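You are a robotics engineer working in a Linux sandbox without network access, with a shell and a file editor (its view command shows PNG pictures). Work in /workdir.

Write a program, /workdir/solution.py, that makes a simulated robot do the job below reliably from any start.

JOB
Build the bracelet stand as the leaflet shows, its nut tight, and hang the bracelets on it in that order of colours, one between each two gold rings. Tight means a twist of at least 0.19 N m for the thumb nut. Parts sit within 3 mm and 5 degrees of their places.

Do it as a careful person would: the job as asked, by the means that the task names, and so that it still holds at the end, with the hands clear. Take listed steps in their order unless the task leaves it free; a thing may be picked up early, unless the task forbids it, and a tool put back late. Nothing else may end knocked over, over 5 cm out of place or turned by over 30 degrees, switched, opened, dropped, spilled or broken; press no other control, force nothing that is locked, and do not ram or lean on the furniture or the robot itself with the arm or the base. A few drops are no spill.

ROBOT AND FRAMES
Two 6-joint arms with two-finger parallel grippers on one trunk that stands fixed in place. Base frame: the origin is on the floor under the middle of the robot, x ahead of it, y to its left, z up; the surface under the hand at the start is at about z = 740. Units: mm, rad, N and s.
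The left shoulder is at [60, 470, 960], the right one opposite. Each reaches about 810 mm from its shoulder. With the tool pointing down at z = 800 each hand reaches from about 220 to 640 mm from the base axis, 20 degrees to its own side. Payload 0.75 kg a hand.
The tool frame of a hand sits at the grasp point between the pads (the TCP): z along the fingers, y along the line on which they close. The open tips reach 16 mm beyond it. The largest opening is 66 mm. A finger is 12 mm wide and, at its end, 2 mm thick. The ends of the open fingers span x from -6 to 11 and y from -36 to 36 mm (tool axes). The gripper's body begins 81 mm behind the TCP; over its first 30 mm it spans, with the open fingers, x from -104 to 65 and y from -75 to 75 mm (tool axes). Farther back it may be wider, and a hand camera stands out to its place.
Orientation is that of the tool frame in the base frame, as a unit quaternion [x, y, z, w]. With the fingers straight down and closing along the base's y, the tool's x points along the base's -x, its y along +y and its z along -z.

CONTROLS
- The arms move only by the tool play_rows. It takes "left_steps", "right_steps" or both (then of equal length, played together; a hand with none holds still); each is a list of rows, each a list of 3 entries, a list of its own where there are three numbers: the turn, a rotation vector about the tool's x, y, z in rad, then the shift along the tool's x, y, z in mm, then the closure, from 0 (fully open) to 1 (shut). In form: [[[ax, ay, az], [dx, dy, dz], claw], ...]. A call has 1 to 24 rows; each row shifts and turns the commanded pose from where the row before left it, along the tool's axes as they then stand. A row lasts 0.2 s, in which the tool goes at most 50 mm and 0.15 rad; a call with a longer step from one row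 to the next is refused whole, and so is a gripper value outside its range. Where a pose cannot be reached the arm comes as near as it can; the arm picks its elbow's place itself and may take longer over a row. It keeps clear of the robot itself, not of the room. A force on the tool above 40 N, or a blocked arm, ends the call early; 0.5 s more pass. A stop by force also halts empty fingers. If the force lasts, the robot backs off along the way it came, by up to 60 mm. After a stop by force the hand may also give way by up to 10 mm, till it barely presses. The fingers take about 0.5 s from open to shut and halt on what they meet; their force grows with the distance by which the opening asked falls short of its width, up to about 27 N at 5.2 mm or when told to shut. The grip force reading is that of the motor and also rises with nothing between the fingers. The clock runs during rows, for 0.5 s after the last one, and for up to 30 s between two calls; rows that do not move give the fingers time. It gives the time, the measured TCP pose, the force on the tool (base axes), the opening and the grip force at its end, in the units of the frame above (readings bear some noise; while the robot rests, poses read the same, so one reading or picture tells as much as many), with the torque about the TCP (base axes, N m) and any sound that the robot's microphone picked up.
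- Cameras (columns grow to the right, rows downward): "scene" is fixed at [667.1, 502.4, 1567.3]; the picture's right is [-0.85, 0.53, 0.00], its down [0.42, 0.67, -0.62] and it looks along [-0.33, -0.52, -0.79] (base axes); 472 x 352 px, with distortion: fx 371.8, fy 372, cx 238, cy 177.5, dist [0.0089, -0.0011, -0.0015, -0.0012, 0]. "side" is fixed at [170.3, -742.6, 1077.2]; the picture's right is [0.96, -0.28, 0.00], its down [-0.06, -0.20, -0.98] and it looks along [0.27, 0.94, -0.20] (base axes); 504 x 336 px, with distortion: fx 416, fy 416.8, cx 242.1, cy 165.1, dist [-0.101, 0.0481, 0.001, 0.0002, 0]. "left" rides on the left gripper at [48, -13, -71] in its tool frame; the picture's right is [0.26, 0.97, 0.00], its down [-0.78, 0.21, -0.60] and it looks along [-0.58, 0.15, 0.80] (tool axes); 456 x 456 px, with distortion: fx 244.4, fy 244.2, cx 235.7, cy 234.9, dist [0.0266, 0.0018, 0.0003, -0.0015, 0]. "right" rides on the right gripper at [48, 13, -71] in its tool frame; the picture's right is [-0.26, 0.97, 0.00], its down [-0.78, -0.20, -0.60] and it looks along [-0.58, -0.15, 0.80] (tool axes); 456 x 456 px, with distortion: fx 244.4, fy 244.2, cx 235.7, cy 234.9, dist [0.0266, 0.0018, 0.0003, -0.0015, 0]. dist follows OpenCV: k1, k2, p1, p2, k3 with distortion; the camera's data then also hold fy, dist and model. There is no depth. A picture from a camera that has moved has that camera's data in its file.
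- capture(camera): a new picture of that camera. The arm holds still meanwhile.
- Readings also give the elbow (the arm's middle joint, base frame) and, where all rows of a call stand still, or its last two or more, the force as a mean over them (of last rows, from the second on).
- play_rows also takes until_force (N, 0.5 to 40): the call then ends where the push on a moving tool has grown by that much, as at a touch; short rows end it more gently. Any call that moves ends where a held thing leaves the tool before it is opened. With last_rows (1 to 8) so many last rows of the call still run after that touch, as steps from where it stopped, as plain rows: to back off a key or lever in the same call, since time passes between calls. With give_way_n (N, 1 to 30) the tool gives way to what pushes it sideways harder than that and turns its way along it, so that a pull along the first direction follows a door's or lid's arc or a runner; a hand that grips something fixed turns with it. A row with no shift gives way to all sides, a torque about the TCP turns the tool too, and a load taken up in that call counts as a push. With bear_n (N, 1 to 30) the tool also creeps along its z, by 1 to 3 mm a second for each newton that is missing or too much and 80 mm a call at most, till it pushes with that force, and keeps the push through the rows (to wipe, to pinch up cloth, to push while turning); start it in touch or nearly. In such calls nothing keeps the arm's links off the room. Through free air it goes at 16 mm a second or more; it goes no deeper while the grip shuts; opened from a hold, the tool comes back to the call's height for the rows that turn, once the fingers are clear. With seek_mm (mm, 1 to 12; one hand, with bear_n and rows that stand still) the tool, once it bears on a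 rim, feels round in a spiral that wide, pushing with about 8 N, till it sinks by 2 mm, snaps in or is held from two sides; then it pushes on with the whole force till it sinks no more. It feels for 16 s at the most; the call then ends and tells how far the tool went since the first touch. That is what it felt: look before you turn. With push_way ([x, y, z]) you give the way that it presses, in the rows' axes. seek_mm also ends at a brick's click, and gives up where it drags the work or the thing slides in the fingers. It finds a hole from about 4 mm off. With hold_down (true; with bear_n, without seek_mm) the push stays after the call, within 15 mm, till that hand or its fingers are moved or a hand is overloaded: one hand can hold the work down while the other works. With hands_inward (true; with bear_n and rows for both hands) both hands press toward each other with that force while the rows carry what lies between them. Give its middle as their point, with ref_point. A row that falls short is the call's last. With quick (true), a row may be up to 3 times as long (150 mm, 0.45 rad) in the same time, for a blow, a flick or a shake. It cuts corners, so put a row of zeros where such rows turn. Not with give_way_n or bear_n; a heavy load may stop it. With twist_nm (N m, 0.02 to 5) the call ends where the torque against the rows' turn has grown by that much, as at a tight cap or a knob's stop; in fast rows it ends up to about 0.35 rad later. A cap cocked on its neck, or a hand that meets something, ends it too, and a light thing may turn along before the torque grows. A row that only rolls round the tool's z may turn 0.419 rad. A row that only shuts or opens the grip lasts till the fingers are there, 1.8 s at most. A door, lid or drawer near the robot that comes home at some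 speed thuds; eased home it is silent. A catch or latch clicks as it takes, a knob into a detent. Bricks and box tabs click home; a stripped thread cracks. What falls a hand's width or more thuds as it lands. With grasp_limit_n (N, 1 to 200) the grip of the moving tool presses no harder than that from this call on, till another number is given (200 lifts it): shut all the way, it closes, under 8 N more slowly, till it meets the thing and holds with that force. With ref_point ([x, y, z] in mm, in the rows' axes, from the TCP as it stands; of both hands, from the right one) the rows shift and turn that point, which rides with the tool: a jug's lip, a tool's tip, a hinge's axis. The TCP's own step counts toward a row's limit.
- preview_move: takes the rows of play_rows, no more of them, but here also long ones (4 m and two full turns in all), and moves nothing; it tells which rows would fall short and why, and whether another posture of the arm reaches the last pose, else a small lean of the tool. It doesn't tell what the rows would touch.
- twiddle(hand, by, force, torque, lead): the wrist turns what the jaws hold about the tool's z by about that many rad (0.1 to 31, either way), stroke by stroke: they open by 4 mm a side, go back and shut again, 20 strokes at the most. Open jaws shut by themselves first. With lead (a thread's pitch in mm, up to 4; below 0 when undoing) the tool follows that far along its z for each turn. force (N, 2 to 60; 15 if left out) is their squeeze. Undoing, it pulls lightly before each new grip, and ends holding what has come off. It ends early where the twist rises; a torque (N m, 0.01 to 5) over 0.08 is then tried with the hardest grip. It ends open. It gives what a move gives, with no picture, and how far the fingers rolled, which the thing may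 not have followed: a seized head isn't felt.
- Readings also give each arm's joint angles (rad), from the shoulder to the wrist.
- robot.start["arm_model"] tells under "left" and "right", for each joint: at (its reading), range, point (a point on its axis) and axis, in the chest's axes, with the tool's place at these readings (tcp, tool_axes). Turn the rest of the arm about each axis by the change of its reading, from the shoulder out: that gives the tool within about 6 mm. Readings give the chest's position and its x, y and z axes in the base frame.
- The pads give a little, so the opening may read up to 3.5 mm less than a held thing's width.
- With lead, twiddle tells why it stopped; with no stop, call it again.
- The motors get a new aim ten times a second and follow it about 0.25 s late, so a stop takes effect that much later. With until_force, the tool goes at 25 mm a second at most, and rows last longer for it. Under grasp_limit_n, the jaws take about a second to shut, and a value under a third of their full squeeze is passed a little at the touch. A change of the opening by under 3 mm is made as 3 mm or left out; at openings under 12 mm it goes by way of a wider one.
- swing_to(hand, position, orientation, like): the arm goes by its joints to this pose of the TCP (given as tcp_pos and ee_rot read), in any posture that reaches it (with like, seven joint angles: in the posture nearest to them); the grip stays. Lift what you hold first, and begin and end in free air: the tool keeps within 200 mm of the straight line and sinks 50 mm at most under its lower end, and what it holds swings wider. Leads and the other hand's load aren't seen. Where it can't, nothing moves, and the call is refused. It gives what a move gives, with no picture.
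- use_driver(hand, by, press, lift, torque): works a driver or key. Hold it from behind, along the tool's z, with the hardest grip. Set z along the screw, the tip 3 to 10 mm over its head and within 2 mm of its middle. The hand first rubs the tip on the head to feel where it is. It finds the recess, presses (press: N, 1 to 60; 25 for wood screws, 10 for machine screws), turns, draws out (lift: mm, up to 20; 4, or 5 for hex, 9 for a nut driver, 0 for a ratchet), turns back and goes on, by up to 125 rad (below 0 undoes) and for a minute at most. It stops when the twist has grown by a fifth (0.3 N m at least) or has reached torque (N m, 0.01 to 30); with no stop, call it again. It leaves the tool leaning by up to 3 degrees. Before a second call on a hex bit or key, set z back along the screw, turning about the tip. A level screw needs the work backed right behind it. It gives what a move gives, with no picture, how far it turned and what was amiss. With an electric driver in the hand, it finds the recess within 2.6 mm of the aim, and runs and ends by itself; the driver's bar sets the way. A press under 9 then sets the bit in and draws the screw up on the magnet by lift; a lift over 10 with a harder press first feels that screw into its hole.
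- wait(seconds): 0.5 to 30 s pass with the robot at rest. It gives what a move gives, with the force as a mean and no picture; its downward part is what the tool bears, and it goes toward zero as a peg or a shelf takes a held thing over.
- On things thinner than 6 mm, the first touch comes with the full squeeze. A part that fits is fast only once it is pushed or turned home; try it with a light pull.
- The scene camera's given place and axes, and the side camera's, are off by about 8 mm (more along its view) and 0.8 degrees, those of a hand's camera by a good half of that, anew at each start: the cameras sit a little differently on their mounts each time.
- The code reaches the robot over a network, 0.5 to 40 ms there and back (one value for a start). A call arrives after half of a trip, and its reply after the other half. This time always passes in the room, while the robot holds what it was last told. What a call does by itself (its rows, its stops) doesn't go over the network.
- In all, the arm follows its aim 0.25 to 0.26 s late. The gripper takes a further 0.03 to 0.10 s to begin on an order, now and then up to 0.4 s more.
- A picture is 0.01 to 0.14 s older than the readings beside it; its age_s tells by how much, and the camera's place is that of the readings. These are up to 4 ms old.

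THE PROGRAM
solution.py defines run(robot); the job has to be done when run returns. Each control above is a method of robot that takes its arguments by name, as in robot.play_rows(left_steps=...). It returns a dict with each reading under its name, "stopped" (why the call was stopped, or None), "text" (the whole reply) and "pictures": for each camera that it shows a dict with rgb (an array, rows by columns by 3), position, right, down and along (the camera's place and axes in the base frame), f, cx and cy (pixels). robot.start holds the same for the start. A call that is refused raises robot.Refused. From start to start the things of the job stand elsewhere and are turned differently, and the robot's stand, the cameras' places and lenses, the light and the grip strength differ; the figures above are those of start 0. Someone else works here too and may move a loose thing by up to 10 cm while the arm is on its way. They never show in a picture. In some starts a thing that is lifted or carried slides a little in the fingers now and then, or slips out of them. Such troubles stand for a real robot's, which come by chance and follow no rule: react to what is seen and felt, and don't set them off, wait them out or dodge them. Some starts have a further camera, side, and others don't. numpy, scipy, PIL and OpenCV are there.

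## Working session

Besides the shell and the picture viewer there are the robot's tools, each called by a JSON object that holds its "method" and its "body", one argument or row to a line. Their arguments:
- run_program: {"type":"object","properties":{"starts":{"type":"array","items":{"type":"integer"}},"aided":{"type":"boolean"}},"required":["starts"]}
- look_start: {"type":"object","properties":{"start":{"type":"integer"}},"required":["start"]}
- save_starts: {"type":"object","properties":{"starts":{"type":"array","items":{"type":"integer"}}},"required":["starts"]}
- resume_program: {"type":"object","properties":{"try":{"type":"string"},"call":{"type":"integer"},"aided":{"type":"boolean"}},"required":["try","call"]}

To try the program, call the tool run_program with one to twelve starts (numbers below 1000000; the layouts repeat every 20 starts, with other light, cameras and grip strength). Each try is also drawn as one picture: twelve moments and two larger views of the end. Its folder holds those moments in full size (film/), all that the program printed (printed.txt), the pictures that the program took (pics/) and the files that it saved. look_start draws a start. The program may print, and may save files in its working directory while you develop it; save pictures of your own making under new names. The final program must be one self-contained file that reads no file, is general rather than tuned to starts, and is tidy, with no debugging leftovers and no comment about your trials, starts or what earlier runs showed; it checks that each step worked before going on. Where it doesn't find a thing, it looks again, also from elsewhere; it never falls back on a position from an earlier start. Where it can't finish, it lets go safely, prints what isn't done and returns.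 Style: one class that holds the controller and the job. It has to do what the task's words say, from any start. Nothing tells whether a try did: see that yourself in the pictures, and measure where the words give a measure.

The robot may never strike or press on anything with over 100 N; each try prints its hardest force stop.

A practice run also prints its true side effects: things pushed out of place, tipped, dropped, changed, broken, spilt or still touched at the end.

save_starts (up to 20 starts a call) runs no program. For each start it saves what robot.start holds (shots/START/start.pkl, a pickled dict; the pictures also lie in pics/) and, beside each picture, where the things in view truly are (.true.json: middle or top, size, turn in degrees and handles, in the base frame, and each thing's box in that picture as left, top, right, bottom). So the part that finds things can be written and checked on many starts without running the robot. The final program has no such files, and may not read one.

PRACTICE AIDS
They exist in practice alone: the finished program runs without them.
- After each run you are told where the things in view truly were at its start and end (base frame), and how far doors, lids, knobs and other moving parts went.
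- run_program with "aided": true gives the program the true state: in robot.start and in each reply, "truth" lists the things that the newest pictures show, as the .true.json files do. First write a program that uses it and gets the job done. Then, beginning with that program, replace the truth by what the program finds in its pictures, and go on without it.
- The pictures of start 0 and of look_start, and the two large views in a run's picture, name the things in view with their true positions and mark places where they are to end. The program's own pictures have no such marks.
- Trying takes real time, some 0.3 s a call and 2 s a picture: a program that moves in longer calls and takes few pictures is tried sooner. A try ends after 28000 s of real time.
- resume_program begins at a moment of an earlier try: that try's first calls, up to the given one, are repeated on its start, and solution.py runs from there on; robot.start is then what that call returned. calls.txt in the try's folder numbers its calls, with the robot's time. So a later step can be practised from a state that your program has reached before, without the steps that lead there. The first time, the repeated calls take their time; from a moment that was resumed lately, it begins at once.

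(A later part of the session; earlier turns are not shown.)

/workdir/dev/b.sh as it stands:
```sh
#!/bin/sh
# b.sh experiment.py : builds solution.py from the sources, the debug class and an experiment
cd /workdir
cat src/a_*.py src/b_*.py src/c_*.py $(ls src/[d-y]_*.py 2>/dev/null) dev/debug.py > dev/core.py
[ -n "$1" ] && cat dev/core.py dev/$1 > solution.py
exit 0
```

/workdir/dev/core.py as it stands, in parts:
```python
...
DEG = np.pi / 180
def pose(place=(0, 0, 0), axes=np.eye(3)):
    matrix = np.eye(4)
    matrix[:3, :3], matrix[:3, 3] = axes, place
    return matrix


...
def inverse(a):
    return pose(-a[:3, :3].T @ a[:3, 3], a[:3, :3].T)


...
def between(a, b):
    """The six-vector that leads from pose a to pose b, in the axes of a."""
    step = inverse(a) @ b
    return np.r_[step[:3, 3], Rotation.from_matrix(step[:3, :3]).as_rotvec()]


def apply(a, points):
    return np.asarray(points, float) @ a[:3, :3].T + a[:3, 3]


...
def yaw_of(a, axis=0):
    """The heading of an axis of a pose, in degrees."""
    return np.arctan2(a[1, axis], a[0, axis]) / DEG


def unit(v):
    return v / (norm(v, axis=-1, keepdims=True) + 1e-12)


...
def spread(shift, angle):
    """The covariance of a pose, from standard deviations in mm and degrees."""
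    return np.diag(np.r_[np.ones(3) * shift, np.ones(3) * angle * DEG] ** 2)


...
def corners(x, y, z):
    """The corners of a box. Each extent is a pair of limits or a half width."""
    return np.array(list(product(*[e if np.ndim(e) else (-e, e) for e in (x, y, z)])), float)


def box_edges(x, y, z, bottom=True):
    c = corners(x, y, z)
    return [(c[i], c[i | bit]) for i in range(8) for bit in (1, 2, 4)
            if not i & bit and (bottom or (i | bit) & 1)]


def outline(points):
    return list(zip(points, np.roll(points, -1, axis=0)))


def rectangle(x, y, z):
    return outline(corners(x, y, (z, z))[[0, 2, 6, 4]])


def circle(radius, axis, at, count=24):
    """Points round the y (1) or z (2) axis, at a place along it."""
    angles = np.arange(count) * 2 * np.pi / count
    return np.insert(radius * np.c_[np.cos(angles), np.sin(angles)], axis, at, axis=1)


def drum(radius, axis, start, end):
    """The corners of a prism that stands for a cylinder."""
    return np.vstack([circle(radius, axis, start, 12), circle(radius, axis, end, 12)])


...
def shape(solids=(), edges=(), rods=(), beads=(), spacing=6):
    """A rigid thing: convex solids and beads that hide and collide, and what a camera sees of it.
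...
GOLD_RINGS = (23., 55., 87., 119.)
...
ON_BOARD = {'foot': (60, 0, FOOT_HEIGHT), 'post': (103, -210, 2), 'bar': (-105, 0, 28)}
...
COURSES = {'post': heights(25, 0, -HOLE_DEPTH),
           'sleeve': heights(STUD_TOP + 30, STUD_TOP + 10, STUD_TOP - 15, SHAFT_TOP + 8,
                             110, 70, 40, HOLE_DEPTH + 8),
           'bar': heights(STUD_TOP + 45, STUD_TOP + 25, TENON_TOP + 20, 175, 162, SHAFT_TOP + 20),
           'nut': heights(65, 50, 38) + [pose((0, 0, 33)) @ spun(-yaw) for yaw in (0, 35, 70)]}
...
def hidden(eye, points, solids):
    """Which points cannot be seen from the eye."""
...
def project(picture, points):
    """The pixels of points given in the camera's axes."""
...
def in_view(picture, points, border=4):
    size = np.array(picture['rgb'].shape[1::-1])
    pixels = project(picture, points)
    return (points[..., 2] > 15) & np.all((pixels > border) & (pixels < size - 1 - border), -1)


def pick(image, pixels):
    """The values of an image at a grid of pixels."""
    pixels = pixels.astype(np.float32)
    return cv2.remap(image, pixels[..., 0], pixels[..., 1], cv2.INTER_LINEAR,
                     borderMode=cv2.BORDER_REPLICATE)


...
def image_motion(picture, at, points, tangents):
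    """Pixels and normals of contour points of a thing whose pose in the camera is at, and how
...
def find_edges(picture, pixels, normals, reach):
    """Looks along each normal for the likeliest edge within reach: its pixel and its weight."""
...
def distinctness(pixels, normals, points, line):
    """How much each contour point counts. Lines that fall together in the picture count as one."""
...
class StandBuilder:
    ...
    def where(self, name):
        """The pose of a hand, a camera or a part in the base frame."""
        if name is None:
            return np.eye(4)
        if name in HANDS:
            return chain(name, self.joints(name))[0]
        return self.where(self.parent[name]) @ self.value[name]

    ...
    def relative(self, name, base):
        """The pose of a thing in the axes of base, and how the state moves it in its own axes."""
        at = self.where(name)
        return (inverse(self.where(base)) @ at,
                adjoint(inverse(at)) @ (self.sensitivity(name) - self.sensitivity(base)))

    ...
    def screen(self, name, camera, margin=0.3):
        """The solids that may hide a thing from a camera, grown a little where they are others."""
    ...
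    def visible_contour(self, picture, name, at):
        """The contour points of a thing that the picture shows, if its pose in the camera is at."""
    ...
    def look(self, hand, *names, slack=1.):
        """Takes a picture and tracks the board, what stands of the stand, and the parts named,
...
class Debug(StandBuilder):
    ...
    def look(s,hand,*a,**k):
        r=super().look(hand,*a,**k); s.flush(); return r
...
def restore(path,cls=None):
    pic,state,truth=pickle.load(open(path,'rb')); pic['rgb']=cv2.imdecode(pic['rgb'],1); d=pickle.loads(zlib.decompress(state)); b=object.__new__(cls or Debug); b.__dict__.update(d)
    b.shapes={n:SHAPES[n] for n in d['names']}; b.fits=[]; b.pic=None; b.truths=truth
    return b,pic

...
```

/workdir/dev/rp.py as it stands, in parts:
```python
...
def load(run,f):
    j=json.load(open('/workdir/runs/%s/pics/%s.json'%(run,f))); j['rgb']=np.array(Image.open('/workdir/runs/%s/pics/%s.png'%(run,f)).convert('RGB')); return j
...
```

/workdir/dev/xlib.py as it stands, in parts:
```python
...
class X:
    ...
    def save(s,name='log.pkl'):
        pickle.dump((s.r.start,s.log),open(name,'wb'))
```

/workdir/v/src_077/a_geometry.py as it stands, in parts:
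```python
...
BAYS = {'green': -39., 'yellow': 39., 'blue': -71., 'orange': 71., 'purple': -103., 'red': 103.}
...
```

```bash
cd /workdir && grep -B7 -E "HUNG (purple|red)" runs/076_start325/log.txt | cut -c1-170; tail -12 runs/076_start325/log.txt | cut -c1-220; python - <<'E'
import json,glob
f=sorted(glob.glob('/workdir/shots/0/pics/*.true.json')+glob.glob('/workdir/start0/pics/*true*'))
print(f[:4])
d=json.load(open([x for x in f if 'scene' in x][0]))
for o in (d if isinstance(d,list) else d.get('things',d)):
    if 'bar' in o['name'] or 'bead' in o['name']: print(o)
E
```

```text
[1351.3]   pic 318 right bar:0.63/75/0,0 purple:0.59/41/1,1
[1352.8]   move r 2 [552. -77. 909.] e [ 0. -0. -6.  3.  5. -5.] [0.7 0.1 2.5] F [0.4, -1.2, 0.9]
[1352.8]   pic 319 right bar:0.62/77/1,1 purple:0.61/40/1,1
[1354.5]   move r 3 [551. -76. 908.] e [ 0. -2. -3. -2. -1. -0.] [0.4 1.  2.3] F [1.4, 0.3, 2.1]
[1354.5]   pic 320 right bar:0.61/73/1,1 purple:0.60/40/0,0
[1358.7]   move r 9 [506. -74. 909.] e [ 0.  2. -3. -2.  1.  4.] [0.3 0.6 0.3] F [4.3, 4.8, -4.1]
[1358.7]   pic 321 right bar:0.63/88/1,1 post:0.77/26/1,1 purple:0.60/51/8,8
[1358.7] HUNG purple True [ 1.1 -0.4  0.6] [-0.2, -0.6] -1.14 ('true', [594.0, -70.0, 904.0], -3.0, 91, -90.0)
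--
[1397.8]   pic 330 left  bar:0.64/91/3,3 red:0.65/42/3,3
[1399.5]   move l 3 [554. 127. 907.] e [-0. -2.  3.  5. -8.  4.] [-0.4 -1.1 -0.5] F [-2.8, 3.6, 1.6]
[1399.5]   pic 331 left  bar:0.61/80/2,2 red:0.65/43/3,3
[1401.2]   move l 3 [555. 129. 906.] e [ 1. -0.  1. -2. -4.  6.] [ 0.1  0.4 -1. ] F [-3.2, 3.1, 2.3]
[1401.2]   pic 332 left  bar:0.62/80/1,1 red:0.63/44/3,3
[1405.5]   move l 9 [510. 130. 910.] e [ 1. -3.  2.  4.  1. -2.] [0.2 0.3 1.8] F [4.1, -3.2, -3.8]
[1405.5]   pic 333 left  bar:0.61/88/1,1 post:0.69/23/1,1 red:0.62/51/3,3
[1405.5] HUNG red True [ 0.8 -0.5  0.1] [-0.0, 1.4] 1.79 ('true', [596.0, 139.0, 905.0], 2.0, 90, -91.0)
[1405.5]   move l 9 [510. 130. 910.] e [ 1. -3.  2.  4.  1. -2.] [0.2 0.3 1.8] F [4.1, -3.2, -3.8]
[1405.5]   pic 333 left  bar:0.61/88/1,1 post:0.69/23/1,1 red:0.62/51/3,3
[1405.5] HUNG red True [ 0.8 -0.5  0.1] [-0.0, 1.4] 1.79 ('true', [596.0, 139.0, 905.0], 2.0, 90, -91.0)
[1405.5] MARK red call 795
[1413.9]   move l 21 [ 500.  137. 1023.] e [  1.  -5.   4. -28.   2.  26.] [-1.2 -0.1  1.6] F [2.7, -1.9, -1.7]
[1423.8]   move r 33 [ 479. -110.  963.] e [-2. -2. -3. -2.  1.  0.] [ 1.2 -0.8  2. ] F [-7.6, -6.8, -1.9]
[1423.8]   pic 334 left  board:0.70/64/2,2 bar:0.49/66/3,3 post:0.61/18/0,0 green:0.62/64/1,1 yellow:0.67/76/2,2 blue:0.66/69/1,1 orange:0.65/75/6,6 purple:0.67/65/1,1 red:0.63/64/9,9
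[1423.8]   pic 335 right board:0.69/228/4,4 foot:0.90/54/1,1 bar:0.53/69/6,6 post:0.72/42/0,0 green:0.60/65/4,4 yellow:0.64/65/1,1 blue:0.64/73/5,5 orange:0.61/65/12,12 purple:0.68/75/4,4 red:0.66/59/5,5
[1423.8] CHECK [0.07, 0.26, 135.11, 0.14, 0.02, 0.46] [([-0.2, 0.5, 0.1], [-0.6, -0.3]), ([-0.1, -0.1, 0.2], [0.1, -0.1]), ([-0.2, -0.6, 0.2], [-0.7, -0.5]), ([-0.4, 2.2, -0.3], [1.2, 0.4]), ([-0.1, -0.7, 0.2], [-1.1, -0
[1423.8] MARK foot call 803
[1431.7]   move l 19 [ 299.  339. 1057.] e [  4.  -3.  12. -14. -13.  14.] [-0.9 -1.5 -2.7] F [3.6, -1.2, 1.7]
[1440.3]   move r 33 [ 298. -341. 1054.] e [  3.  -5.  22.  -3. -12.   1.] [-2.1 -0.9 -6. ] F [2.8, 1.9, 2.4]
['/workdir/shots/0/pics/000_left.true.json', '/workdir/shots/0/pics/000_right.true.json', '/workdir/shots/0/pics/000_scene.true.json', '/workdir/shots/0/pics/000_side.true.json']
{'name': 'velvet bar', 'centre': [330.0, 35.0, 780.0], 'size': [260.0, 40.0, 40.0], 'yaw': -90.0, 'tilt': 0, 'foot_top_z': [760.0, 800.0], 'box': [223, 157, 286, 233]}
{'name': 'bead bracelet', 'centre': [427.0, 230.0, 792.0], 'size': [75.0, 75.0, 10.0], 'yaw': -171.0, 'tilt': 90, 'foot_top_z': [754.0, 829.0], 'box': [250, 257, 279, 280]}
{'name': 'bead bracelet', 'centre': [427.0, -210.0, 792.0], 'size': [75.0, 75.0, 10.0], 'yaw': -171.0, 'tilt': 90, 'foot_top_z': [754.0, 829.0], 'box': [164, 135, 189, 155]}
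{'name': 'bead bracelet', 'centre': [427.0, -110.0, 792.0], 'size': [75.0, 75.0, 10.0], 'yaw': -171.0, 'tilt': 90, 'foot_top_z': [754.0, 829.0], 'box': [181, 158, 206, 178]}
{'name': 'bead bracelet', 'centre': [427.0, 280.0, 792.0], 'size': [75.0, 75.0, 10.0], 'yaw': -171.0, 'tilt': 90, 'foot_top_z': [754.0, 829.0], 'box': [263, 274, 292, 298]}
{'name': 'bead bracelet', 'centre': [427.0, 180.0, 792.0], 'size': [75.0, 75.0, 10.0], 'yaw': -171.0, 'tilt': 90, 'foot_top_z': [754.0, 829.0], 'box': [238, 240, 266, 262]}
{'name': 'bead bracelet', 'centre': [427.0, -160.0, 792.0], 'size': [75.0, 75.0, 10.0], 'yaw': -171.0, 'tilt': 90, 'foot_top_z': [754.0, 829.0], 'box': [173, 146, 197, 166]}
```

```bash
cd /workdir && python -c "
from PIL import Image
m=Image.new('RGB',(1824,912))
for i,n in enumerate((321,335)): m.paste(Image.open('runs/076_start325/o%d.jpg'%n),(912*i,0))
m.save('v/a.png')"
```

```text
(no output)
```

View /workdir/v/a.png

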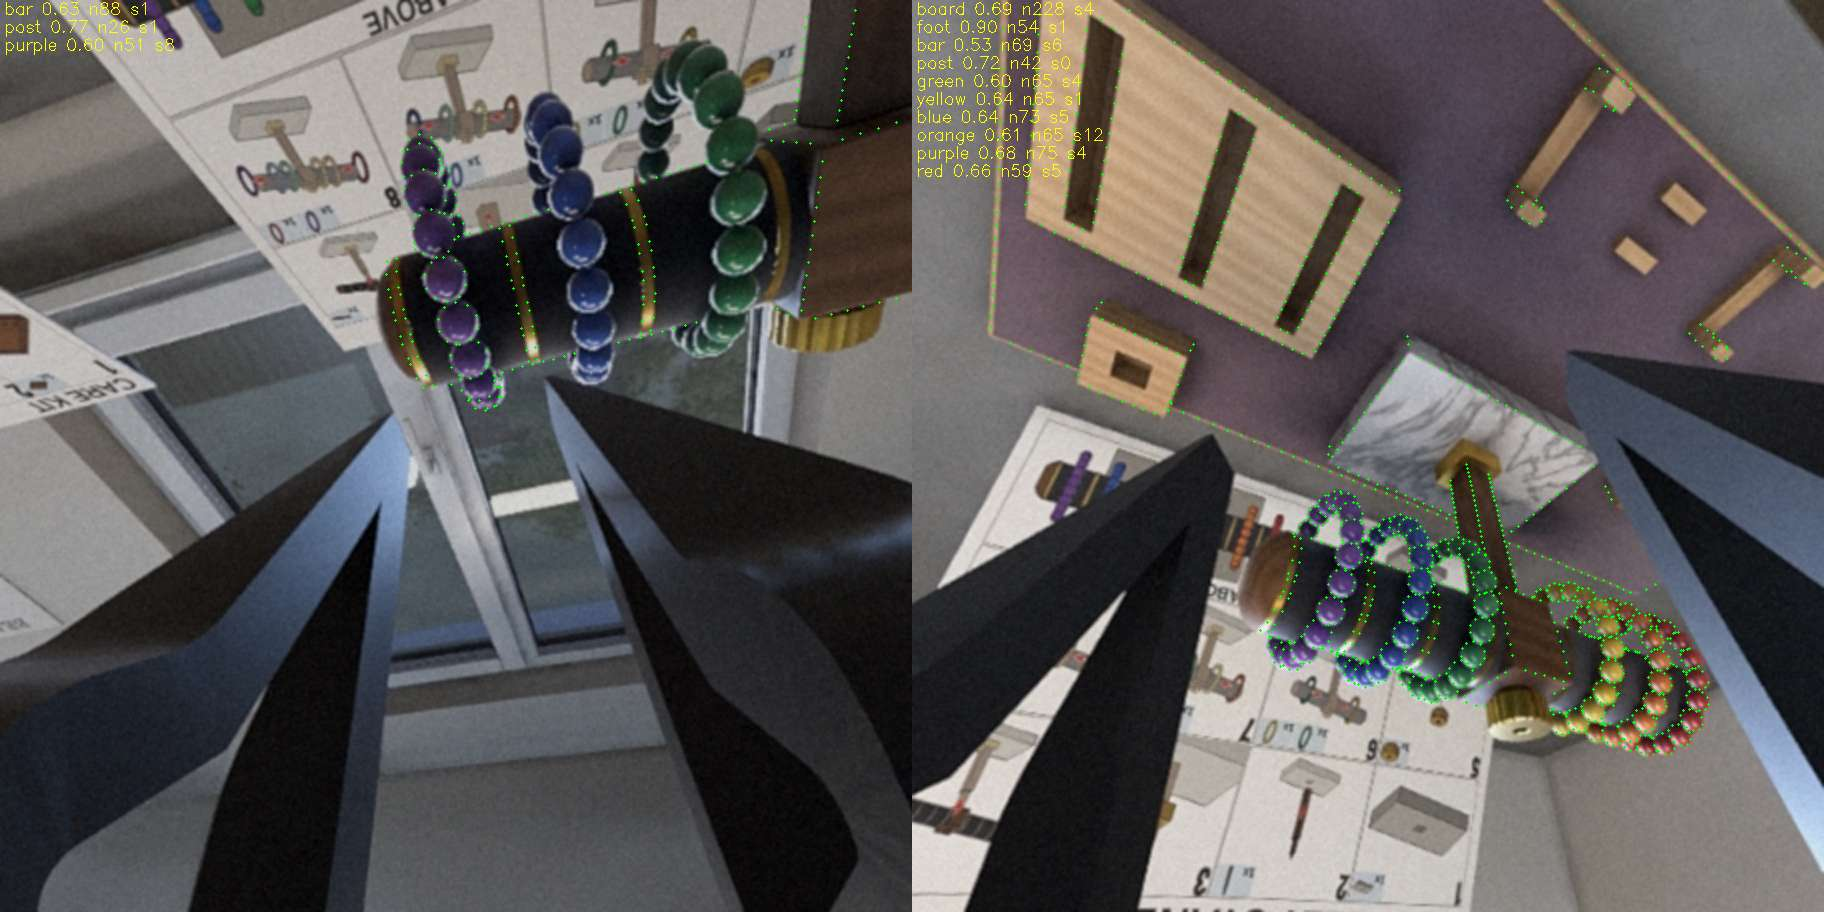

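```bash
cd /workdir && sh dev/b.sh && cmp solution.py v/final_077.py && cat > dev/bands.py <<'E'
from core import *
import glob,sys
np.set_printoptions(precision=2)
ys=np.arange(-135,135.01,.1)
def prof(b,pic,at,r=20.3):
    eye=inverse(at)[:3,3]; a0=np.arctan2(eye[2],eye[0]); A=a0+np.linspace(-.6,.6,25)
    P=np.stack(np.broadcast_arrays(r*np.cos(A)[:,None],ys[None],r*np.sin(A)[:,None]),-1)
    S=apply(at,P); px=project(pic,S); lin=(pic['rgb'].astype(np.float32)/255)**2.2
    v=pick(lin,px); cam=b.where(pic['camera'])
    ok=in_view(pic,S[12])&~hidden(cam[:3,3],apply(cam@at,P[12]*(1.1,1,1.1)),b.screen('bar',pic['camera'],2))
    return v,ok
if __name__=='__main__':
  strips=[]
  for run in ('076_start318','076_start325','075_start87','075_start101','075_start96'):
    for f in sorted(glob.glob('/workdir/runs/%s/p*.pkl'%run))[3:75]:
        b,pic=restore(f)
        if 'bar' not in b.shapes or b.parent['bar']!='board' or 'scene' in pic['camera']: continue
        b.note=lambda *a:0
        at=b.relative('board',pic['camera'])[0]@pose(ON_BOARD['bar'])
        if prof(b,pic,at)[1].mean()<.6: continue
        fit=b.fit(pic,'board',0,2)
        if not fit or fit.count<150: continue
        at=fit.pose@pose(ON_BOARD['bar']); v,ok=prof(b,pic,at)
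        g=(v[...,0]-v[...,2]).mean(0); out=[]
        for y0 in (-119,-87,-55,-23,23,55,87,119):
            m=abs(ys-y0)<4.5
            if not ok[m].all(): out.append(np.nan); continue
            w=g[m]-g[m].min(); w=np.maximum(w-.5*w.max(),0); out.append((w*ys[m]).sum()/w.sum())
        print(run,f[-8:-4],pic['camera'][0],inverse(at)[:3,3].round(),np.array(out))
        strips.append(np.uint8(255*v**(1/2.2))[:,::2])
  cv2.imwrite('/workdir/v/a.png',np.vstack(strips)[...,::-1])
E
cd dev && python bands.py
```

```text
076_start325 p066 l [-107.   88.   88.] [-121.16  -87.32  -55.28  -23.12     nan   55.     87.09     nan]
076_start325 p067 l [-84.  88.  69.] [-120.36  -87.4   -55.37     nan   22.87   54.97   87.07     nan]
076_start325 p068 l [-68.  87.  51.] [-120.12  -87.32  -55.36     nan   22.77   54.88   86.96     nan]
075_start87 p004 l [-161.  263.  326.] [nan nan nan nan nan nan nan nan]
075_start87 p007 r [   5. -220.  251.] [-121.11  -86.83  -54.88  -22.88   22.04   55.01   86.8      nan]
075_start101 p006 l [  5. 227. 259.] [nan nan nan nan nan nan nan nan]
075_start101 p007 r [   5. -227.  246.] [-121.57  -86.96  -54.95  -22.93   22.44   55.11   87.16     nan]
075_start96 p007 r [  13. -222.  253.] [nan nan nan nan nan nan nan nan]
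```

```bash
cd /workdir/dev && cat > bands2.py <<'E'
from bands import *
import re
strips=[]
for run in sorted(glob.glob('/workdir/runs/076_*')):
    t=open(run+'/log.txt').read()
    for name in ('purple','red','blue','orange'):
        n=int(re.findall(r'pic (\d+)',t.split('HUNG '+name)[0])[-1]); b,pic=restore(run+'/p%03d.pkl'%n); b.note=lambda *a:0
        at=b.fit(pic,'bar',0,2).pose; v,ok=prof(b,pic,at); s=int(np.sign(BAYS[name])); v=v[:,::s]
        im=np.uint8(255*np.clip(2*v,0,1)**(1/2.2))[:,ys>=10]; im=cv2.resize(im,None,fx=1.4,fy=3)
        for y in (23,55,87,119):
            for d in(-1.4,1.4): x=int((y+d-10)*14); cv2.line(im,(x,0),(x,20),(0,255,0),1)
        strips+=[im,im[:4]*0]
        g=gaussian_filter1d(v[...,0].mean(0),2,order=1); out=[]
        for y0 in (23,55,87,119):
            m=abs(ys-y0)<4; out.append((round(ys[m][g[m].argmax()],1),round(ys[m][g[m].argmin()],1)))
        print(run[-3:],name,inverse(at)[:3,3].round(),np.array(out).tolist())
cv2.imwrite('/workdir/v/a.png',np.vstack(strips)[...,::-1])
E
python bands2.py
```

```text
318 purple [-157.  -92.  -50.] [[21.5, 24.3], [53.8, 56.4], [85.6, 88.1], [117.7, 120.5]]
318 red [-126.  115.   83.] [[22.0, 24.6], [53.9, 56.5], [85.5, 88.1], [117.8, 120.4]]
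318 blue [-157.  -83.   -2.] [[21.8, 24.3], [53.9, 56.4], [85.5, 88.1], [117.9, 120.4]]
318 orange [-127.   84.   82.] [[21.8, 24.4], [53.8, 56.4], [85.6, 88.1], [117.9, 120.4]]
325 purple [-149.  -92.  -47.] [[21.4, 24.4], [53.8, 56.6], [85.6, 88.1], [117.8, 120.4]]
325 red [-162.   95.  -50.] [[21.6, 24.4], [53.7, 56.5], [85.5, 88.1], [117.8, 120.4]]
325 blue [-149.  -59.  -48.] [[21.8, 24.6], [53.9, 56.4], [85.4, 88.1], [117.7, 120.4]]
325 orange [-163.   63.  -60.] [[21.8, 24.6], [53.8, 56.4], [85.2, 88.0], [123.0, 120.4]]
```

View /workdir/v/a.png

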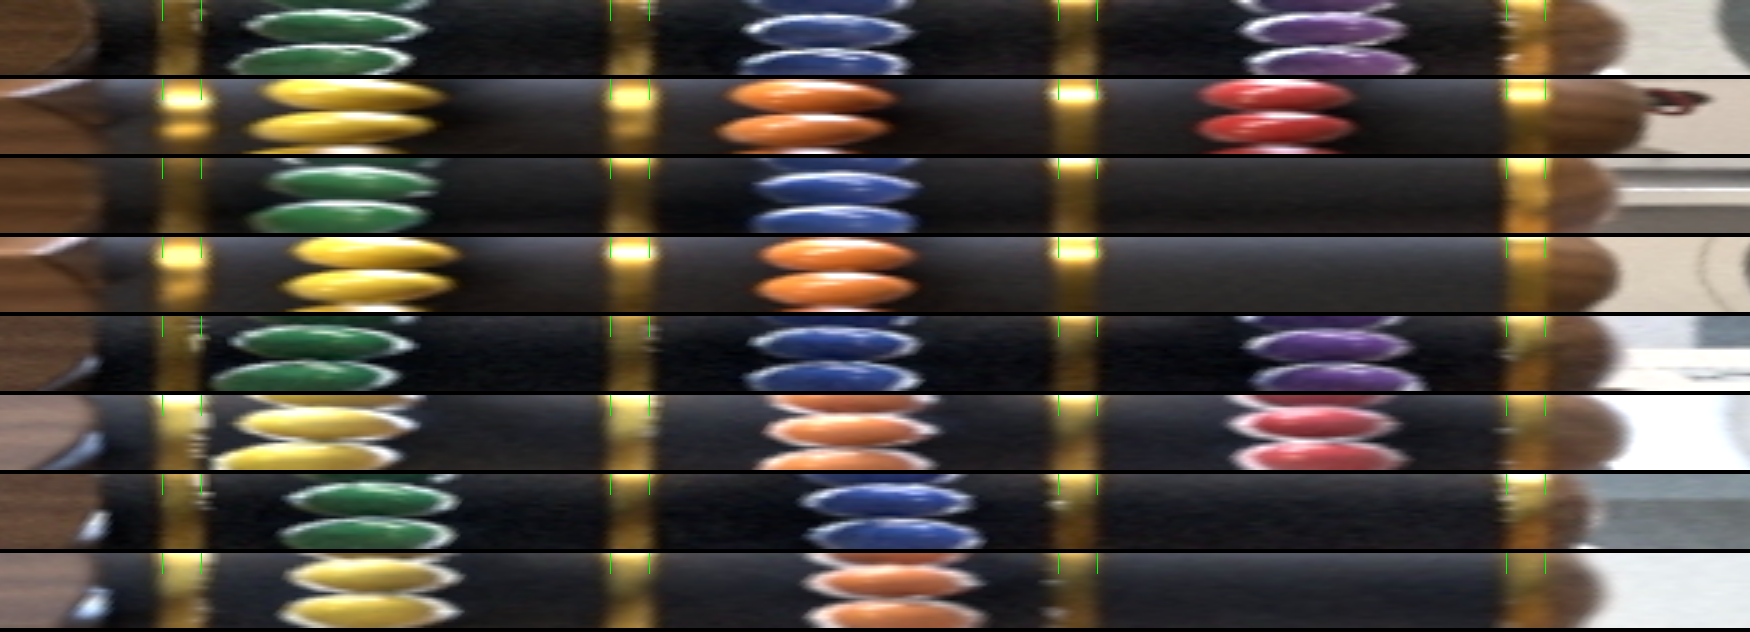

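```bash
cd /workdir/dev && for d in ../runs/06[4-9]* ../runs/07*; do n=$(ls $d/p[0-9]*.pkl 2>/dev/null | wc -l); [ $n -gt 20 ] && echo $d $n; done; cat > hs2.py <<'E'
from core import *
import glob,re
np.set_printoptions(precision=1)
def desc(rel,name):
    a=rel[:3,1]*np.sign(rel[1,1]); return np.r_[rel[:3,3]-COURSES[name][-1][:3,3],-a[0]/DEG,a[2]/DEG]
for run in sorted(glob.glob('/workdir/runs/076_*')):
    t=open(run+'/log.txt').read(); last=int(re.findall(r'pic (\d+)',t)[-1]); y0=85 if '318' in run else 35
    for name in BAYS:
        n=int(re.findall(r'pic (\d+)',t.split('HUNG '+name)[0])[-1]); tr=eval(re.findall(r"HUNG %s .*(\('true'.*)"%name,t)[-1])
        out=[]
        for k in (n,last-1,last):
            b,pic=restore(run+'/p%03d.pkl'%k); b.note=lambda *a:0
            fb=b.fit(pic,'bar',spread(3,3),2); fr=b.fit(pic,name,spread(3,4),2)
            out.append(desc(inverse(fb.pose)@fr.pose,name))
            if k==n: d=between(b.relative('bar',pic['camera'])[0]@pose((0,BAYS[name],0)),fb.pose@pose((0,BAYS[name],0)))/[1,1,1,DEG,DEG,DEG]; yaw=b.P('bar','foot')[5]
        print(run[-3:],name[:3],'true',tr[1][1]-y0-BAYS[name],(tr[2]+90)%180-90,tr[4]+90,'|',*out,'| bar yaw',yaw,'raw',d[[0,1,5]])
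E
python hs2.py
```

```text
../runs/069_start241 95
../runs/075_start101 31
../runs/075_start318 32
../runs/075_start87 29
../runs/075_start96 38
../runs/076_start318 295
../runs/076_start325 335
318 gre true 0.0 -1.0 0.0 | [-2.6 -0.   0.2 -0.3 -0.4] [ 1.4 -1.  -1.4 -1.1  0.4] [-0.2  1.1  0.1  0.5  1.8] | bar yaw -0.38 raw [ 0.5 -0.3  0.2]
318 yel true 0.0 -1.0 0.0 | [-0.3 -0.1  0.6 -0.7 -0.4] [ 1.3 -1.  -0.9 -1.5  0. ] [ 0.3  0.6  0.3 -0.1  2.1] | bar yaw -0.32 raw [-0.4 -0.8  0.1]
318 blu true 0.0 -2.0 0.0 | [-0.6  0.1  0.   0.3 -0.1] [ 0.5 -1.1 -1.1 -1.1 -0.1] [ 0.7  1.7 -0.9 -0.1  1.2] | bar yaw -0.89 raw [-0.5 -0.8 -0.7]
318 ora true 0.0 0.0 0.0 | [-0.1 -1.   0.3 -1.4 -0.4] [ 1.6 -1.9 -1.3 -0.5  0.2] [-1.2 -1.1  0.8  0.4  0.8] | bar yaw -0.19 raw [-0.7  1.   0.9]
318 pur true -1.0 -2.0 0.0 | [ 0.5  0.5  0.4  1.2 -1.6] [ 0.5 -1.1 -0.9  0.1  0.2] [ 1.1  1.7 -0.9  0.4  1.3] | bar yaw -0.92 raw [-1.5 -2.  -1.4]
318 red true 0.0 -1.0 -1.0 | [ 0.8 -1.4 -0.5 -0.9  0.1] [ 1.4 -2.1 -1.3 -0.7  0.1] [-0.7  0.4  0.3 -0.7  1.5] | bar yaw -0.53 raw [-2.1  2.6  0.7]
325 gre true 1.0 -1.0 0.0 | [-1.6  0.6 -0.6 -0.1 -0.5] [ 0.9 -0.2 -0.5 -0.9 -0.5] [ 2.   4.  -1.9  1.2  0.9] | bar yaw 0.04 raw [0.2 0.2 0.1]
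325 yel true 0.0 0.0 0.0 | [-0.1 -0.1  0.5 -0.2 -0.2] [ 1.4 -1.4 -1.  -0.  -0.3] [0.1 2.8 0.2 1.5 1.9] | bar yaw 0.53 raw [-0.2 -0.1  0.5]
325 blu true -1.0 -1.0 0.0 | [-1.9 -0.7 -0.6 -0.4 -0.6] [ 0.9 -1.4 -0.5 -0.9 -0.6] [ 3.1  2.6 -2.2  0.5  1.2] | bar yaw -0.55 raw [-0.3 -0.4  0. ]
325 ora true 3.0 1.0 0.0 | [-1.2  2.2 -0.3  0.4 -0.2] [ 0.9  1.3 -1.2  1.2  0.4] [-1.8  4.8  0.7  3.1  2.5] | bar yaw 0.83 raw [ 0.9 -0.2  0.8]
325 pur true -2.0 -3.0 0.0 | [ 0.2 -0.7  0.1 -0.  -0.6] [ 0.9 -1.3 -0.4 -0.5 -0.3] [ 4.5  3.2 -3.4  0.3  1.2] | bar yaw -0.71 raw [-0.6 -1.6 -0.6]
325 red true 1.0 2.0 -1.0 | [ 0.2 -0.4  0.   0.6  1.8] [ 1.7 -0.8 -1.2  0.5  0. ] [-2.1  2.   1.6  1.7  1.5] | bar yaw 1.14 raw [-1.1  0.3  0. ]
```

```bash
cd /workdir/dev && cat > cal.py <<'E'
from core import *
import glob,re
np.set_printoptions(precision=2)
bands=[s*y+side for s,y,side in product((1,-1),GOLD_RINGS,(1.4,-1.4))]
edges=box_edges(20,17,20)+[e for y in bands for e in outline(circle(20.4,1,y,20))]
T=shape([corners(20,17,20),drum(20,1,17,128),drum(20,1,-128,-17)],edges,[((0,26*s,0),(0,116*s,0),20) for s in(1,-1)],spacing=8)
NE=len(edges)
names=['blk sil xz','blk crease xz','blk y','rod r','band r','band w']
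for run in sorted(glob.glob('/workdir/runs/076_*'))+['/workdir/runs/069_start241']:
  acc={}
  for f in sorted(glob.glob(run+'/p[0-9]*.pkl'))[30:]:
    b,pic=restore(f); b.note=lambda *a:0
    if 'bar' not in b.shapes or 'scene' in pic['camera']: continue
    b.shapes['bar']=T; fit=b.fit(pic,'bar',spread(1,1),1)
    if not fit or fit.count<60 or fit.share<.5: continue
    at=fit.pose; P,tan,line=b.visible_contour(pic,'bar',at); eye=inverse(at)[:3,3]
    px,n,J=image_motion(pic,at,P,tan); found,w=find_edges(pic,px,n,2); R=np.einsum('nc,nck->nk',n,J); e=((found-px)*n).sum(1)
    blk,rod=line<12,line>=NE; band=~blk&~rod; D=np.zeros((len(P),6,3))
    on=abs(abs(P)-(20,17,20))<1e-3; faces=(on&((eye-P)*np.sign(P)>0)).sum(1)
    D[:,0]=np.sign(P)*on*(1,0,1)*(blk&(faces==1))[:,None]; D[:,1]=np.sign(P)*on*(1,0,1)*(blk&(faces==2))[:,None]; D[:,2]=np.sign(P)*on*(0,1,0)*blk[:,None]
    rad=unit(P*(1,0,1)); D[:,3]=rad*rod[:,None]; D[:,4]=rad*band[:,None]
    c=np.array([s*y for s in(1,-1) for y in GOLD_RINGS]); D[:,5,1]=np.sign(P[:,1]-c[abs(P[:,1:2]-c).argmin(1)])*band
    S=np.einsum('nkc,nc->nk',D,R[:,:3]); W=w/(1+(e/.9)**2)*distinctness(px,n,P,line)
    A=np.c_[R,S,e]*np.sqrt(W)[:,None]; A=A[:,6:]-A[:,:6]@np.linalg.lstsq(A[:,:6],A[:,6:],rcond=None)[0]
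    key=min(len(b.done),5); acc.setdefault(key,[]).append(A)
  for key,As in sorted(acc.items()):
    A=np.vstack(As); H=A[:,:-1].T@A[:,:-1]+np.eye(6)*.1; print(run[-3:],key,len(As),np.linalg.solve(H,A[:,:-1].T@A[:,-1]),'sd',np.sqrt(np.diag(np.linalg.inv(H))))
print(names)
E
time python cal.py
```

```text
318 3 28 [-0.12 -0.44 -0.12  0.05 -0.   -0.04] sd [0.02 0.29 0.02 0.02 0.03 0.01]
318 4 106 [-0.16  0.01 -0.06  0.03  0.03 -0.07] sd [0.01 0.02 0.01 0.01 0.01 0.  ]
318 5 41 [-0.13 -0.05 -0.09 -0.06  0.01 -0.09] sd [0.03 0.08 0.05 0.02 0.03 0.01]
325 3 26 [-0.11 -0.06 -0.22  0.01  0.02 -0.07] sd [0.03 0.06 0.06 0.02 0.03 0.01]
325 4 85 [-0.17  0.07 -0.1  -0.    0.05 -0.09] sd [0.01 0.03 0.01 0.01 0.01 0.  ]
325 5 44 [-0.14 -0.14 -0.05 -0.04  0.08 -0.08] sd [0.04 0.08 0.04 0.02 0.03 0.01]
241 2 6 [-0.25 -0.21 -0.21  0.04  0.09 -0.09] sd [0.15 0.42 0.16 0.09 0.11 0.03]
241 3 26 [-0.1   0.15 -0.1   0.05  0.04 -0.07] sd [0.03 0.06 0.06 0.02 0.03 0.01]
['blk sil xz', 'blk crease xz', 'blk y', 'rod r', 'band r', 'band w']
real	0m38.638s
user	1m12.116s
sys	0m3.215s
```

```bash
cd /workdir && cat > dev/hs3.py <<'E'
import glob,re,numpy as np,sys
np.set_printoptions(precision=2,suppress=True,linewidth=200)
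B={'green':-39,'yellow':39,'blue':-71,'orange':71,'purple':-103,'red':103}
rows={n:[] for n in B}
for f in sorted(glob.glob('runs/*/log.txt')):
    if int(f[5:8])<int(sys.argv[1]): continue
    t=open(f).read()
    ft=re.findall(r"FOOT \[([^\]]*)\] \S+ \[([^\]]*)\] \('true', \[([^\]]*)\]",t); ck=re.findall(r'CHECK \[([^\]]*)\]',t)
    if not ft or not ck: continue
    fy=eval(ft[-1][0])[5]; out=['%4.1f/%2d%s'%(fy+eval(ft[-1][1])[5],eval(ft[-1][2])[1]+90,' s'['ASKEW' in t.split('HUNG')[0]])]
    for n in B:
        m=re.findall(r"HUNG %s \w+ \[[^\]]*\] (\[[^\]]*\]) (\S+) (\('true'.*)"%n,t)
        if not m: continue
        sk,y,tr=map(eval,m[-1]); rows[n].append((fy+y,tr[4]+90,fy+y-tr[4]-90,sk[0]+y+fy,(tr[2]+90)%180-90)); out.append('%4.1f/%2d'%rows[n][-1][:2])
    print(f[5:-8].ljust(13),' | '.join(out),'|',[round(fy+eval(c)[5],1) for c in ck])
for n in B:
    a=np.array(rows[n]); print(n,len(a),'bar est,true,diff; ring est,true',a.mean(0),'sd',a.std(0))
E
python dev/hs3.py 50
```

```text
065_start200  -1.7/-2s | -0.8/ 0 |  0.5/ 0 | -1.4/ 0 |  0.7/ 0 | -1.7/ 0 |  0.3/ 0 | [-0.4]
065_start201  -2.4/-2s | -1.6/-1 |  0.2/-1 | -1.9/-1 |  0.4/-1 | -2.6/-1 |  0.8/-1 | [-0.6]
065_start202  -0.7/-1  | -1.3/-1 | -0.3/-1 | -2.1/-1 |  0.5/-1 | -2.3/-1 |  0.0/-1 | [-1.2]
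065_start203   1.1/ 1s | -2.1/ 0 |  0.3/ 0 | -1.4/ 0 |  0.8/ 0 | -1.6/ 0 |  2.0/ 1 | [0.6]
065_start204   0.7/ 1s | -0.2/ 1 |  1.3/ 1 | -0.6/ 1 |  1.5/ 1 |  0.6/ 1 |  2.4/ 1 | [1.3, 1.0]
065_start205  -0.0/ 0  | -0.8/ 0 |  0.2/ 0 | -1.3/ 0 |  0.8/ 0 | -1.8/ 0 |  1.5/ 0 | [0.2]
065_start206  -1.8/-2s | -0.9/ 0 | -0.3/ 0 | -0.6/ 0 | -0.1/ 0 | -1.7/ 0 |  0.0/ 0 | [-0.5]
065_start207   1.1/ 1s |  0.0/ 0 |  0.9/ 0 | -1.4/ 0 |  1.3/ 0 | -1.3/ 1 |  0.9/ 1 | [0.6]
065_start208  -0.8/-1s | -1.1/ 0 |  0.3/ 0 | -1.5/ 0 |  1.0/ 0 | -2.1/ 0 |  0.7/-1 | [-0.8]
065_start209  -0.8/-1  | -1.3/-1 | -0.7/-1 | -1.9/-1 | -0.2/-1 | -2.7/-1 |  0.2/-1 | [-1.4]
065_start210  -0.5/ 0  | -1.4/ 0 |  0.4/ 0 | -1.8/ 0 |  0.7/ 0 | -1.8/ 0 |  1.2/ 0 | [-0.2]
065_start216  -2.5/-3s | -1.4/-1 |  0.3/-1 | -2.0/-1 |  0.4/-1 | -1.2/-1 | -0.2/-1 | [-0.8]
076_start318  -1.5/-2s | -0.6/ 0 | -0.5/ 0 | -1.7/ 0 | -0.3/ 0 | -2.0/ 0 | -1.0/-1 | [-0.8]
076_start325  -1.8/-2s | -0.5/ 0 |  0.3/ 0 | -1.2/ 0 |  0.9/ 0 | -1.8/ 0 |  1.1/-1 | [-0.2]
green 14 bar est,true,diff; ring est,true [-0.99 -0.21 -0.78 -1.   -0.93] sd [0.55 0.56 0.52 0.51 0.46]
yellow 14 bar est,true,diff; ring est,true [ 0.21 -0.21  0.43  0.59  0.5 ] sd [0.51 0.56 0.47 0.72 0.82]
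blue 14 bar est,true,diff; ring est,true [-1.49 -0.21 -1.28 -1.43 -1.21] sd [0.45 0.56 0.32 0.63 0.67]
orange 14 bar est,true,diff; ring est,true [ 0.59 -0.21  0.81  0.84  0.5 ] sd [0.52 0.56 0.52 0.86 0.98]
purple 14 bar est,true,diff; ring est,true [-1.71 -0.14 -1.57 -1.52 -1.64] sd [0.76 0.64 0.56 0.75 0.97]
red 14 bar est,true,diff; ring est,true [ 0.7  -0.29  0.99  0.49  0.43] sd [0.87 0.8  0.69 0.85 0.98]
```

```bash
cd /workdir/dev && cat > hs4.py <<'E'
from core import *
import glob,re
np.set_printoptions(precision=1)
for run in sorted(glob.glob('/workdir/runs/076_*')):
    t=open(run+'/log.txt').read(); B=np.array((435,85,752) if '318' in run else (535,35,752))
    for name in list(BAYS)[2:]:
        n=int(re.findall(r'pic (\d+)',t.split('HUNG '+name)[0])[-1])
        for k in range(n-5,n+1):
            b,pic=restore(run+'/p%03d.pkl'%k); b.note=lambda *a:0; b.flush=lambda:0; h=pic['camera'].split()[0]
            fb=b.fit(pic,'bar',spread(3,3),2); fr=b.fit(pic,name,spread(3,4),2)
            if not fb or not fr: continue
            b.capture=lambda c:pic; b.look(h,name,slack=2)
            T=[o for o in b.truths if 'bead' in o['name']]
            if not T: continue
            o=min(T,key=lambda o:norm(o['centre']-b.where(name)[:3,3]))
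            print(run[-3:],name[:3],k,'true',np.array(o['centre'])-B-(60,0,161),'est/board',b.relative(name,'board')[0][:3,3]-(60,0,161),'est/bar',b.relative(name,'bar')[0][:3,3],'raw bar',(inverse(fb.pose)@b.relative(name,pic['camera'])[0])[:3,3],'yaw',b.P('bar','foot')[5],round(yaw_of(b.relative(pic['camera'],'foot')[0]@fb.pose),1))
E
python hs4.py
```

```text
318 blu 243 true [   1. -145.   -1.] est/board [  -0.3 -145.7   -1. ] est/bar [  -0.1 -145.9   -1.2] raw bar [   2.1 -144.5   -1.3] yaw 0.37 -0.2
318 blu 244 true [   2. -116.   -1.] est/board [   0.2 -116.5   -0.3] est/bar [   0.6 -116.9   -0.7] raw bar [   1.5 -116.4   -0.7] yaw 0.19 -0.4
318 blu 245 true [  2. -69.   1.] est/board [  0.7 -69.4   1.4] est/bar [  2.9 -69.2   1.3] raw bar [  1.9 -69.4   1.3] yaw -1.21 -1.4
318 blu 246 true [ -1. -70.  -6.] est/board [ -2.4 -70.6  -5.8] est/bar [ -0.2 -70.1  -5.6] raw bar [ -0.9 -70.2  -5.7] yaw -1.3 -1.4
318 blu 247 true [ -1. -70.  -6.] est/board [ -2.4 -70.6  -6. ] est/bar [  0.  -70.2  -5.9] raw bar [ -0.8 -70.4  -6.1] yaw -1.42 -1.4
318 blu 248 true [  0. -71.  -8.] est/board [ -2.8 -71.8  -8.1] est/bar [ -0.5 -70.8  -7.8] raw bar [ -0.9 -70.9  -7.9] yaw -1.53 -1.5
318 ora 262 true [  1. 173.  -1.] est/board [  0.7 173.2  -0. ] est/bar [ -2.1 173.5  -0.7] raw bar [ -3.5 173.8   1.1] yaw -0.94 -2.1
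318 ora 263 true [  2. 147.   0.] est/board [  2.5 146.3   0.9] est/bar [  0.6 146.5   0.3] raw bar [  4.  143.7  -2.7] yaw -0.43 0.5
318 ora 264 true [  2. 117.  -1.] est/board [  1.4 116.6   0.5] est/bar [ -0.7 117.   -0. ] raw bar [  2.6 114.7  -2.4] yaw -0.78 1.2
318 ora 265 true [ 2. 72. -1.] est/board [ 1.5 71.5  0.8] est/bar [ 0.9 72.3 -0. ] raw bar [ 1.7 71.8 -0.8] yaw -0.57 0.0
318 ora 266 true [ 1. 71. -7.] est/board [-0.  69.  -4.9] est/bar [-0.4 70.4 -6.1] raw bar [ 0.1 70.1 -6.5] yaw -0.29 0.0
318 ora 267 true [ 1. 71. -8.] est/board [-0.5 70.7 -6.5] est/bar [-1.1 70.5 -6.9] raw bar [-0.  70.  -7.7] yaw -0.26 0.8
318 pur 274 true [  -3. -169.   -2.] est/board [  -4.4 -170.1   -3.1] est/bar [  -4.7 -169.4   -2.1] raw bar [  -3.5 -168.8   -2.2] yaw 0.54 1.2
318 pur 275 true [   3. -147.    0.] est/board [   0.5 -147.3   -1.1] est/bar [   1.5 -146.6   -0.4] raw bar [   2.9 -146.1   -0. ] yaw 0.52 0.9
318 pur 276 true [   1. -116.   -1.] est/board [  -1.6 -117.    -1.5] est/bar [  -0.5 -116.8   -1.3] raw bar [  -0.4 -116.8   -1.2] yaw 0.28 0.1
318 pur 277 true [   2. -101.    1.] est/board [  -0.9 -102.7   -0.5] est/bar [   1.6 -101.3    0.4] raw bar [   1.8 -101.2    0.4] yaw -1.33 -2.0
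318 pur 278 true [  -1. -103.   -7.] est/board [  -3.7 -103.4   -7.2] est/bar [  -0.2 -102.4   -6.5] raw bar [  -0.6 -102.5   -6.5] yaw -1.44 -1.6
318 pur 279 true [  -1. -104.   -9.] est/board [  -3.6 -104.8   -9.2] est/bar [   0.4 -102.5   -7.5] raw bar [  -0.  -102.6   -7.6] yaw -1.93 -2.3
318 red 288 true [  2. 101.   0.] est/board [  1.4 100.9   1.1] est/bar [  0.3 102.1  -0.1] raw bar [  2.  101.   -1.7] yaw -0.36 0.5
318 red 289 true [  1. 102.  -6.] est/board [  0.6 101.8  -4.4] est/bar [ -0.8 102.9  -5.7] raw bar [  1.3 101.4  -7.5] yaw -0.37 1.0
318 red 290 true [  1. 102.  -7.] est/board [  0.4 101.7  -5.5] est/bar [ -1.1 102.9  -6.8] raw bar [  1.2 101.3  -8.7] yaw -0.47 0.9
318 red 291 true [  2. 100.  -6.] est/board [  1.5 100.5  -4.8] est/bar [ -0.2 101.5  -6.1] raw bar [  1.5 100.1  -7.9] yaw -0.4 0.6
318 red 292 true [  2. 102.  -7.] est/board [  1.7 101.9  -6. ] est/bar [ -0.4 102.7  -7.1] raw bar [  2.2 100.9  -8.9] yaw -0.78 1.0
318 red 293 true [  2. 103.  -8.] est/board [  1.  102.7  -6.9] est/bar [ -0.6 102.7  -7.3] raw bar [  1.7 101.5  -9. ] yaw -0.9 0.1
325 blu 280 true [   1. -166.    6.] est/board [   0.9 -165.8    5.4] est/bar [   1.4 -165.7    5.5] raw bar [   2.2 -165.2    5.9] yaw 0.9 0.4
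325 blu 281 true [   0. -147.    0.] est/board [   0.5 -147.4   -0.2] est/bar [   1.6 -146.9    0.2] raw bar [   2.9 -146.4    0.8] yaw 1.03 1.6
325 blu 282 true [   0. -115.   -2.] est/board [  -0.6 -115.3   -1.9] est/bar [   0.8 -115.4   -1.9] raw bar [   1.7 -115.1   -1.4] yaw 0.6 -0.0
325 blu 283 true [  0. -70.   1.] est/board [  0.3 -71.    1.2] est/bar [  1.7 -70.4   1.4] raw bar [  0.5 -70.3   1. ] yaw -0.45 -0.7
325 blu 284 true [ -1. -71.  -6.] est/board [ -0.1 -72.5  -7.1] est/bar [ -0.  -71.2  -6.5] raw bar [ -0.3 -71.2  -6.5] yaw -0.84 -0.9
325 blu 285 true [ -1. -72.  -8.] est/board [ -1.8 -72.3  -7.8] est/bar [  0.1 -71.5  -7.5] raw bar [ -0.9 -71.6  -7.7] yaw -0.49 -0.5
325 ora 301 true [-1. 71. -6.] est/board [-1.9 71.2 -5.6] est/bar [-0.2 71.1 -5.8] raw bar [-0.5 71.1 -6.1] yaw 1.13 1.3
325 ora 302 true [-1. 72. -7.] est/board [-2.3 71.6 -6.9] est/bar [-1.  71.3 -7. ] raw bar [-0.9 71.3 -7. ] yaw 1.19 1.3
325 ora 303 true [ 0. 71. -8.] est/board [-1.4 71.  -6.8] est/bar [ 1.8 70.5 -6.8] raw bar [-0.1 70.6 -7.9] yaw 1.38 1.4
325 ora 304 true [-1. 72. -5.] est/board [-1.8 71.6 -3.9] est/bar [ 1.8 71.3 -4. ] raw bar [-0.6 71.5 -5.4] yaw 1.36 1.4
325 ora 305 true [-1. 73. -8.] est/board [-2.3 72.6 -6.8] est/bar [ 0.8 72.2 -6.8] raw bar [-0.9 72.4 -7.9] yaw 1.25 1.3
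325 ora 306 true [-1. 74. -8.] est/board [-3.  73.3 -7.5] est/bar [ 1.1 72.6 -7.4] raw bar [-2.3 72.8 -8.7] yaw 1.7 1.7
325 pur 316 true [   1. -104.    1.] est/board [   0.5 -104.7    0.5] est/bar [   3.1 -103.5    1.2] raw bar [   0.2 -104.5    0.4] yaw -0.49 1.3
325 pur 317 true [  -1. -104.   -7.] est/board [  -2.2 -104.1   -7.7] est/bar [  -0.5 -103.4   -7.1] raw bar [   0.2 -103.2   -6.7] yaw -0.5 -0.7
325 pur 318 true [   0. -103.   -7.] est/board [  -1.  -103.6   -6.7] est/bar [   1.4 -102.8   -6.2] raw bar [   1.3 -102.9   -6.2] yaw -0.64 -0.8
325 pur 319 true [  -1. -103.   -4.] est/board [  -1.8 -103.7   -4.5] est/bar [   1.1 -102.7   -3.8] raw bar [   0.5 -102.7   -3.6] yaw -0.97 -0.9
325 pur 320 true [  -1. -103.   -5.] est/board [  -2.6 -103.1   -5. ] est/bar [   1.  -102.7   -4.7] raw bar [   0.6 -102.8   -4.8] yaw -1.07 -1.2
325 pur 321 true [  -1. -105.   -9.] est/board [  -4.  -105.4   -8.8] est/bar [   1.1 -103.3   -7.3] raw bar [  -0.5 -103.6   -7.9] yaw -1.19 -1.3
325 red 328 true [  3. 144.   2.] est/board [  0.4 143.3   1.4] est/bar [  1.2 144.3  -0. ] raw bar [  2.3 143.9   0.4] yaw -0.17 -0.5
325 red 329 true [  1. 117.   2.] est/board [ -1.7 116.1   1.3] est/bar [ -2.  117.5  -0.2] raw bar [ -1.8 117.4  -0.2] yaw -0.12 0.3
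325 red 330 true [  3. 102.   1.] est/board [  0.4 101.2   0.5] est/bar [  2.2 102.   -0.3] raw bar [  2.2 102.   -0.1] yaw 1.47 1.9
325 red 331 true [  0. 101.  -5.] est/board [ -2.3 100.9  -5.9] est/bar [ -0.4 101.6  -6.6] raw bar [ -0.5 101.7  -6.5] yaw 1.55 1.8
325 red 332 true [  1. 102.  -6.] est/board [ -1.6 102.4  -6.9] est/bar [ -0.1 102.7  -7.4] raw bar [  0.1 102.6  -7.3] yaw 1.74 1.9
325 red 333 true [  1. 104.  -8.] est/board [ -2.5 103.7  -8. ] est/bar [  0.4 102.9  -7.7] raw bar [ -0.5 103.2  -8. ] yaw 1.86 1.2
```

```bash
cd /workdir/dev && cat > hs5.py <<'E'
from core import *
import glob,re
np.set_printoptions(precision=2)
def model(xz=20,y=17,r=20.4,w=1.4,first=1,rod=20,n=20,block=True):
    bands=[s*v+side for s,v,side in product((1,-1),GOLD_RINGS[first:],(w,-w))]
    edges=box_edges(xz,y,xz)*block+rectangle(6.65,6.65,20)+rectangle(6.65,6.65,-20)+[e for v in bands for e in outline(circle(r,1,v,n))]
    return shape([corners(20,17,20),drum(20,1,17,128),drum(20,1,-128,-17)],edges,[((0,26*s,0),(0,116*s,0),rod) for s in(1,-1)],spacing=8)
M={'old':model(),'blk':model(19.85,16.9),'blk+w':model(19.85,16.9,20.43,1.32),'+23':model(19.85,16.9,20.43,1.32,0),'blk.7':model(19.7,16.9,20.4,1.32),'noblk':model(first=0,block=False)}
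res={}
for run in sorted(glob.glob('/workdir/runs/076_*')):
    t=open(run+'/log.txt').read()
    for name in BAYS:
        n=int(re.findall(r'pic (\d+)',t.split('HUNG '+name)[0])[-1])
        for k in range(n-2,n+1):
            b,pic=restore(run+'/p%03d.pkl'%k); b.note=lambda *a:0
            for m,T in M.items():
                b.shapes['bar']=T; fb=b.fit(pic,'bar',spread(3,3),2)
                res.setdefault((m,run[-3:]),[]).append((yaw_of(b.relative(pic['camera'],'foot')[0]@fb.pose),fb.share))
for k,v in sorted(res.items()): v=np.array(v); print(k,v[:,0].reshape(6,3).mean(1),v[:,1].mean().round(3))
E
python hs5.py
```

```text
('+23', '318') [-0.3  -0.51 -0.97 -0.06 -1.39  0.29] 0.632
('+23', '325') [ 0.56  0.45 -0.11  0.89 -1.18  1.5 ] 0.633
('blk', '318') [-0.48 -0.35 -1.4   0.12 -1.89  0.39] 0.605
('blk', '325') [ 0.14  0.82 -0.54  1.32 -1.19  1.8 ] 0.6
('blk+w', '318') [-0.55 -0.39 -1.47  0.14 -1.88  0.51] 0.621
('blk+w', '325') [ 0.14  0.78 -0.53  1.36 -1.26  2.02] 0.623
('blk.7', '318') [-0.44 -0.41 -1.42  0.07 -1.9   0.49] 0.627
('blk.7', '325') [ 0.18  0.87 -0.34  1.12 -1.12  1.87] 0.625
('noblk', '318') [-0.47 -0.47 -0.94 -0.09 -1.44  0.3 ] 0.631
('noblk', '325') [ 0.39  0.47 -0.09  1.03 -1.12  1.38] 0.628
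('old', '318') [-0.49 -0.27 -1.47  0.26 -1.95  0.56] 0.598
('old', '325') [ 0.04  0.84 -0.65  1.42 -1.16  1.6 ] 0.599
```

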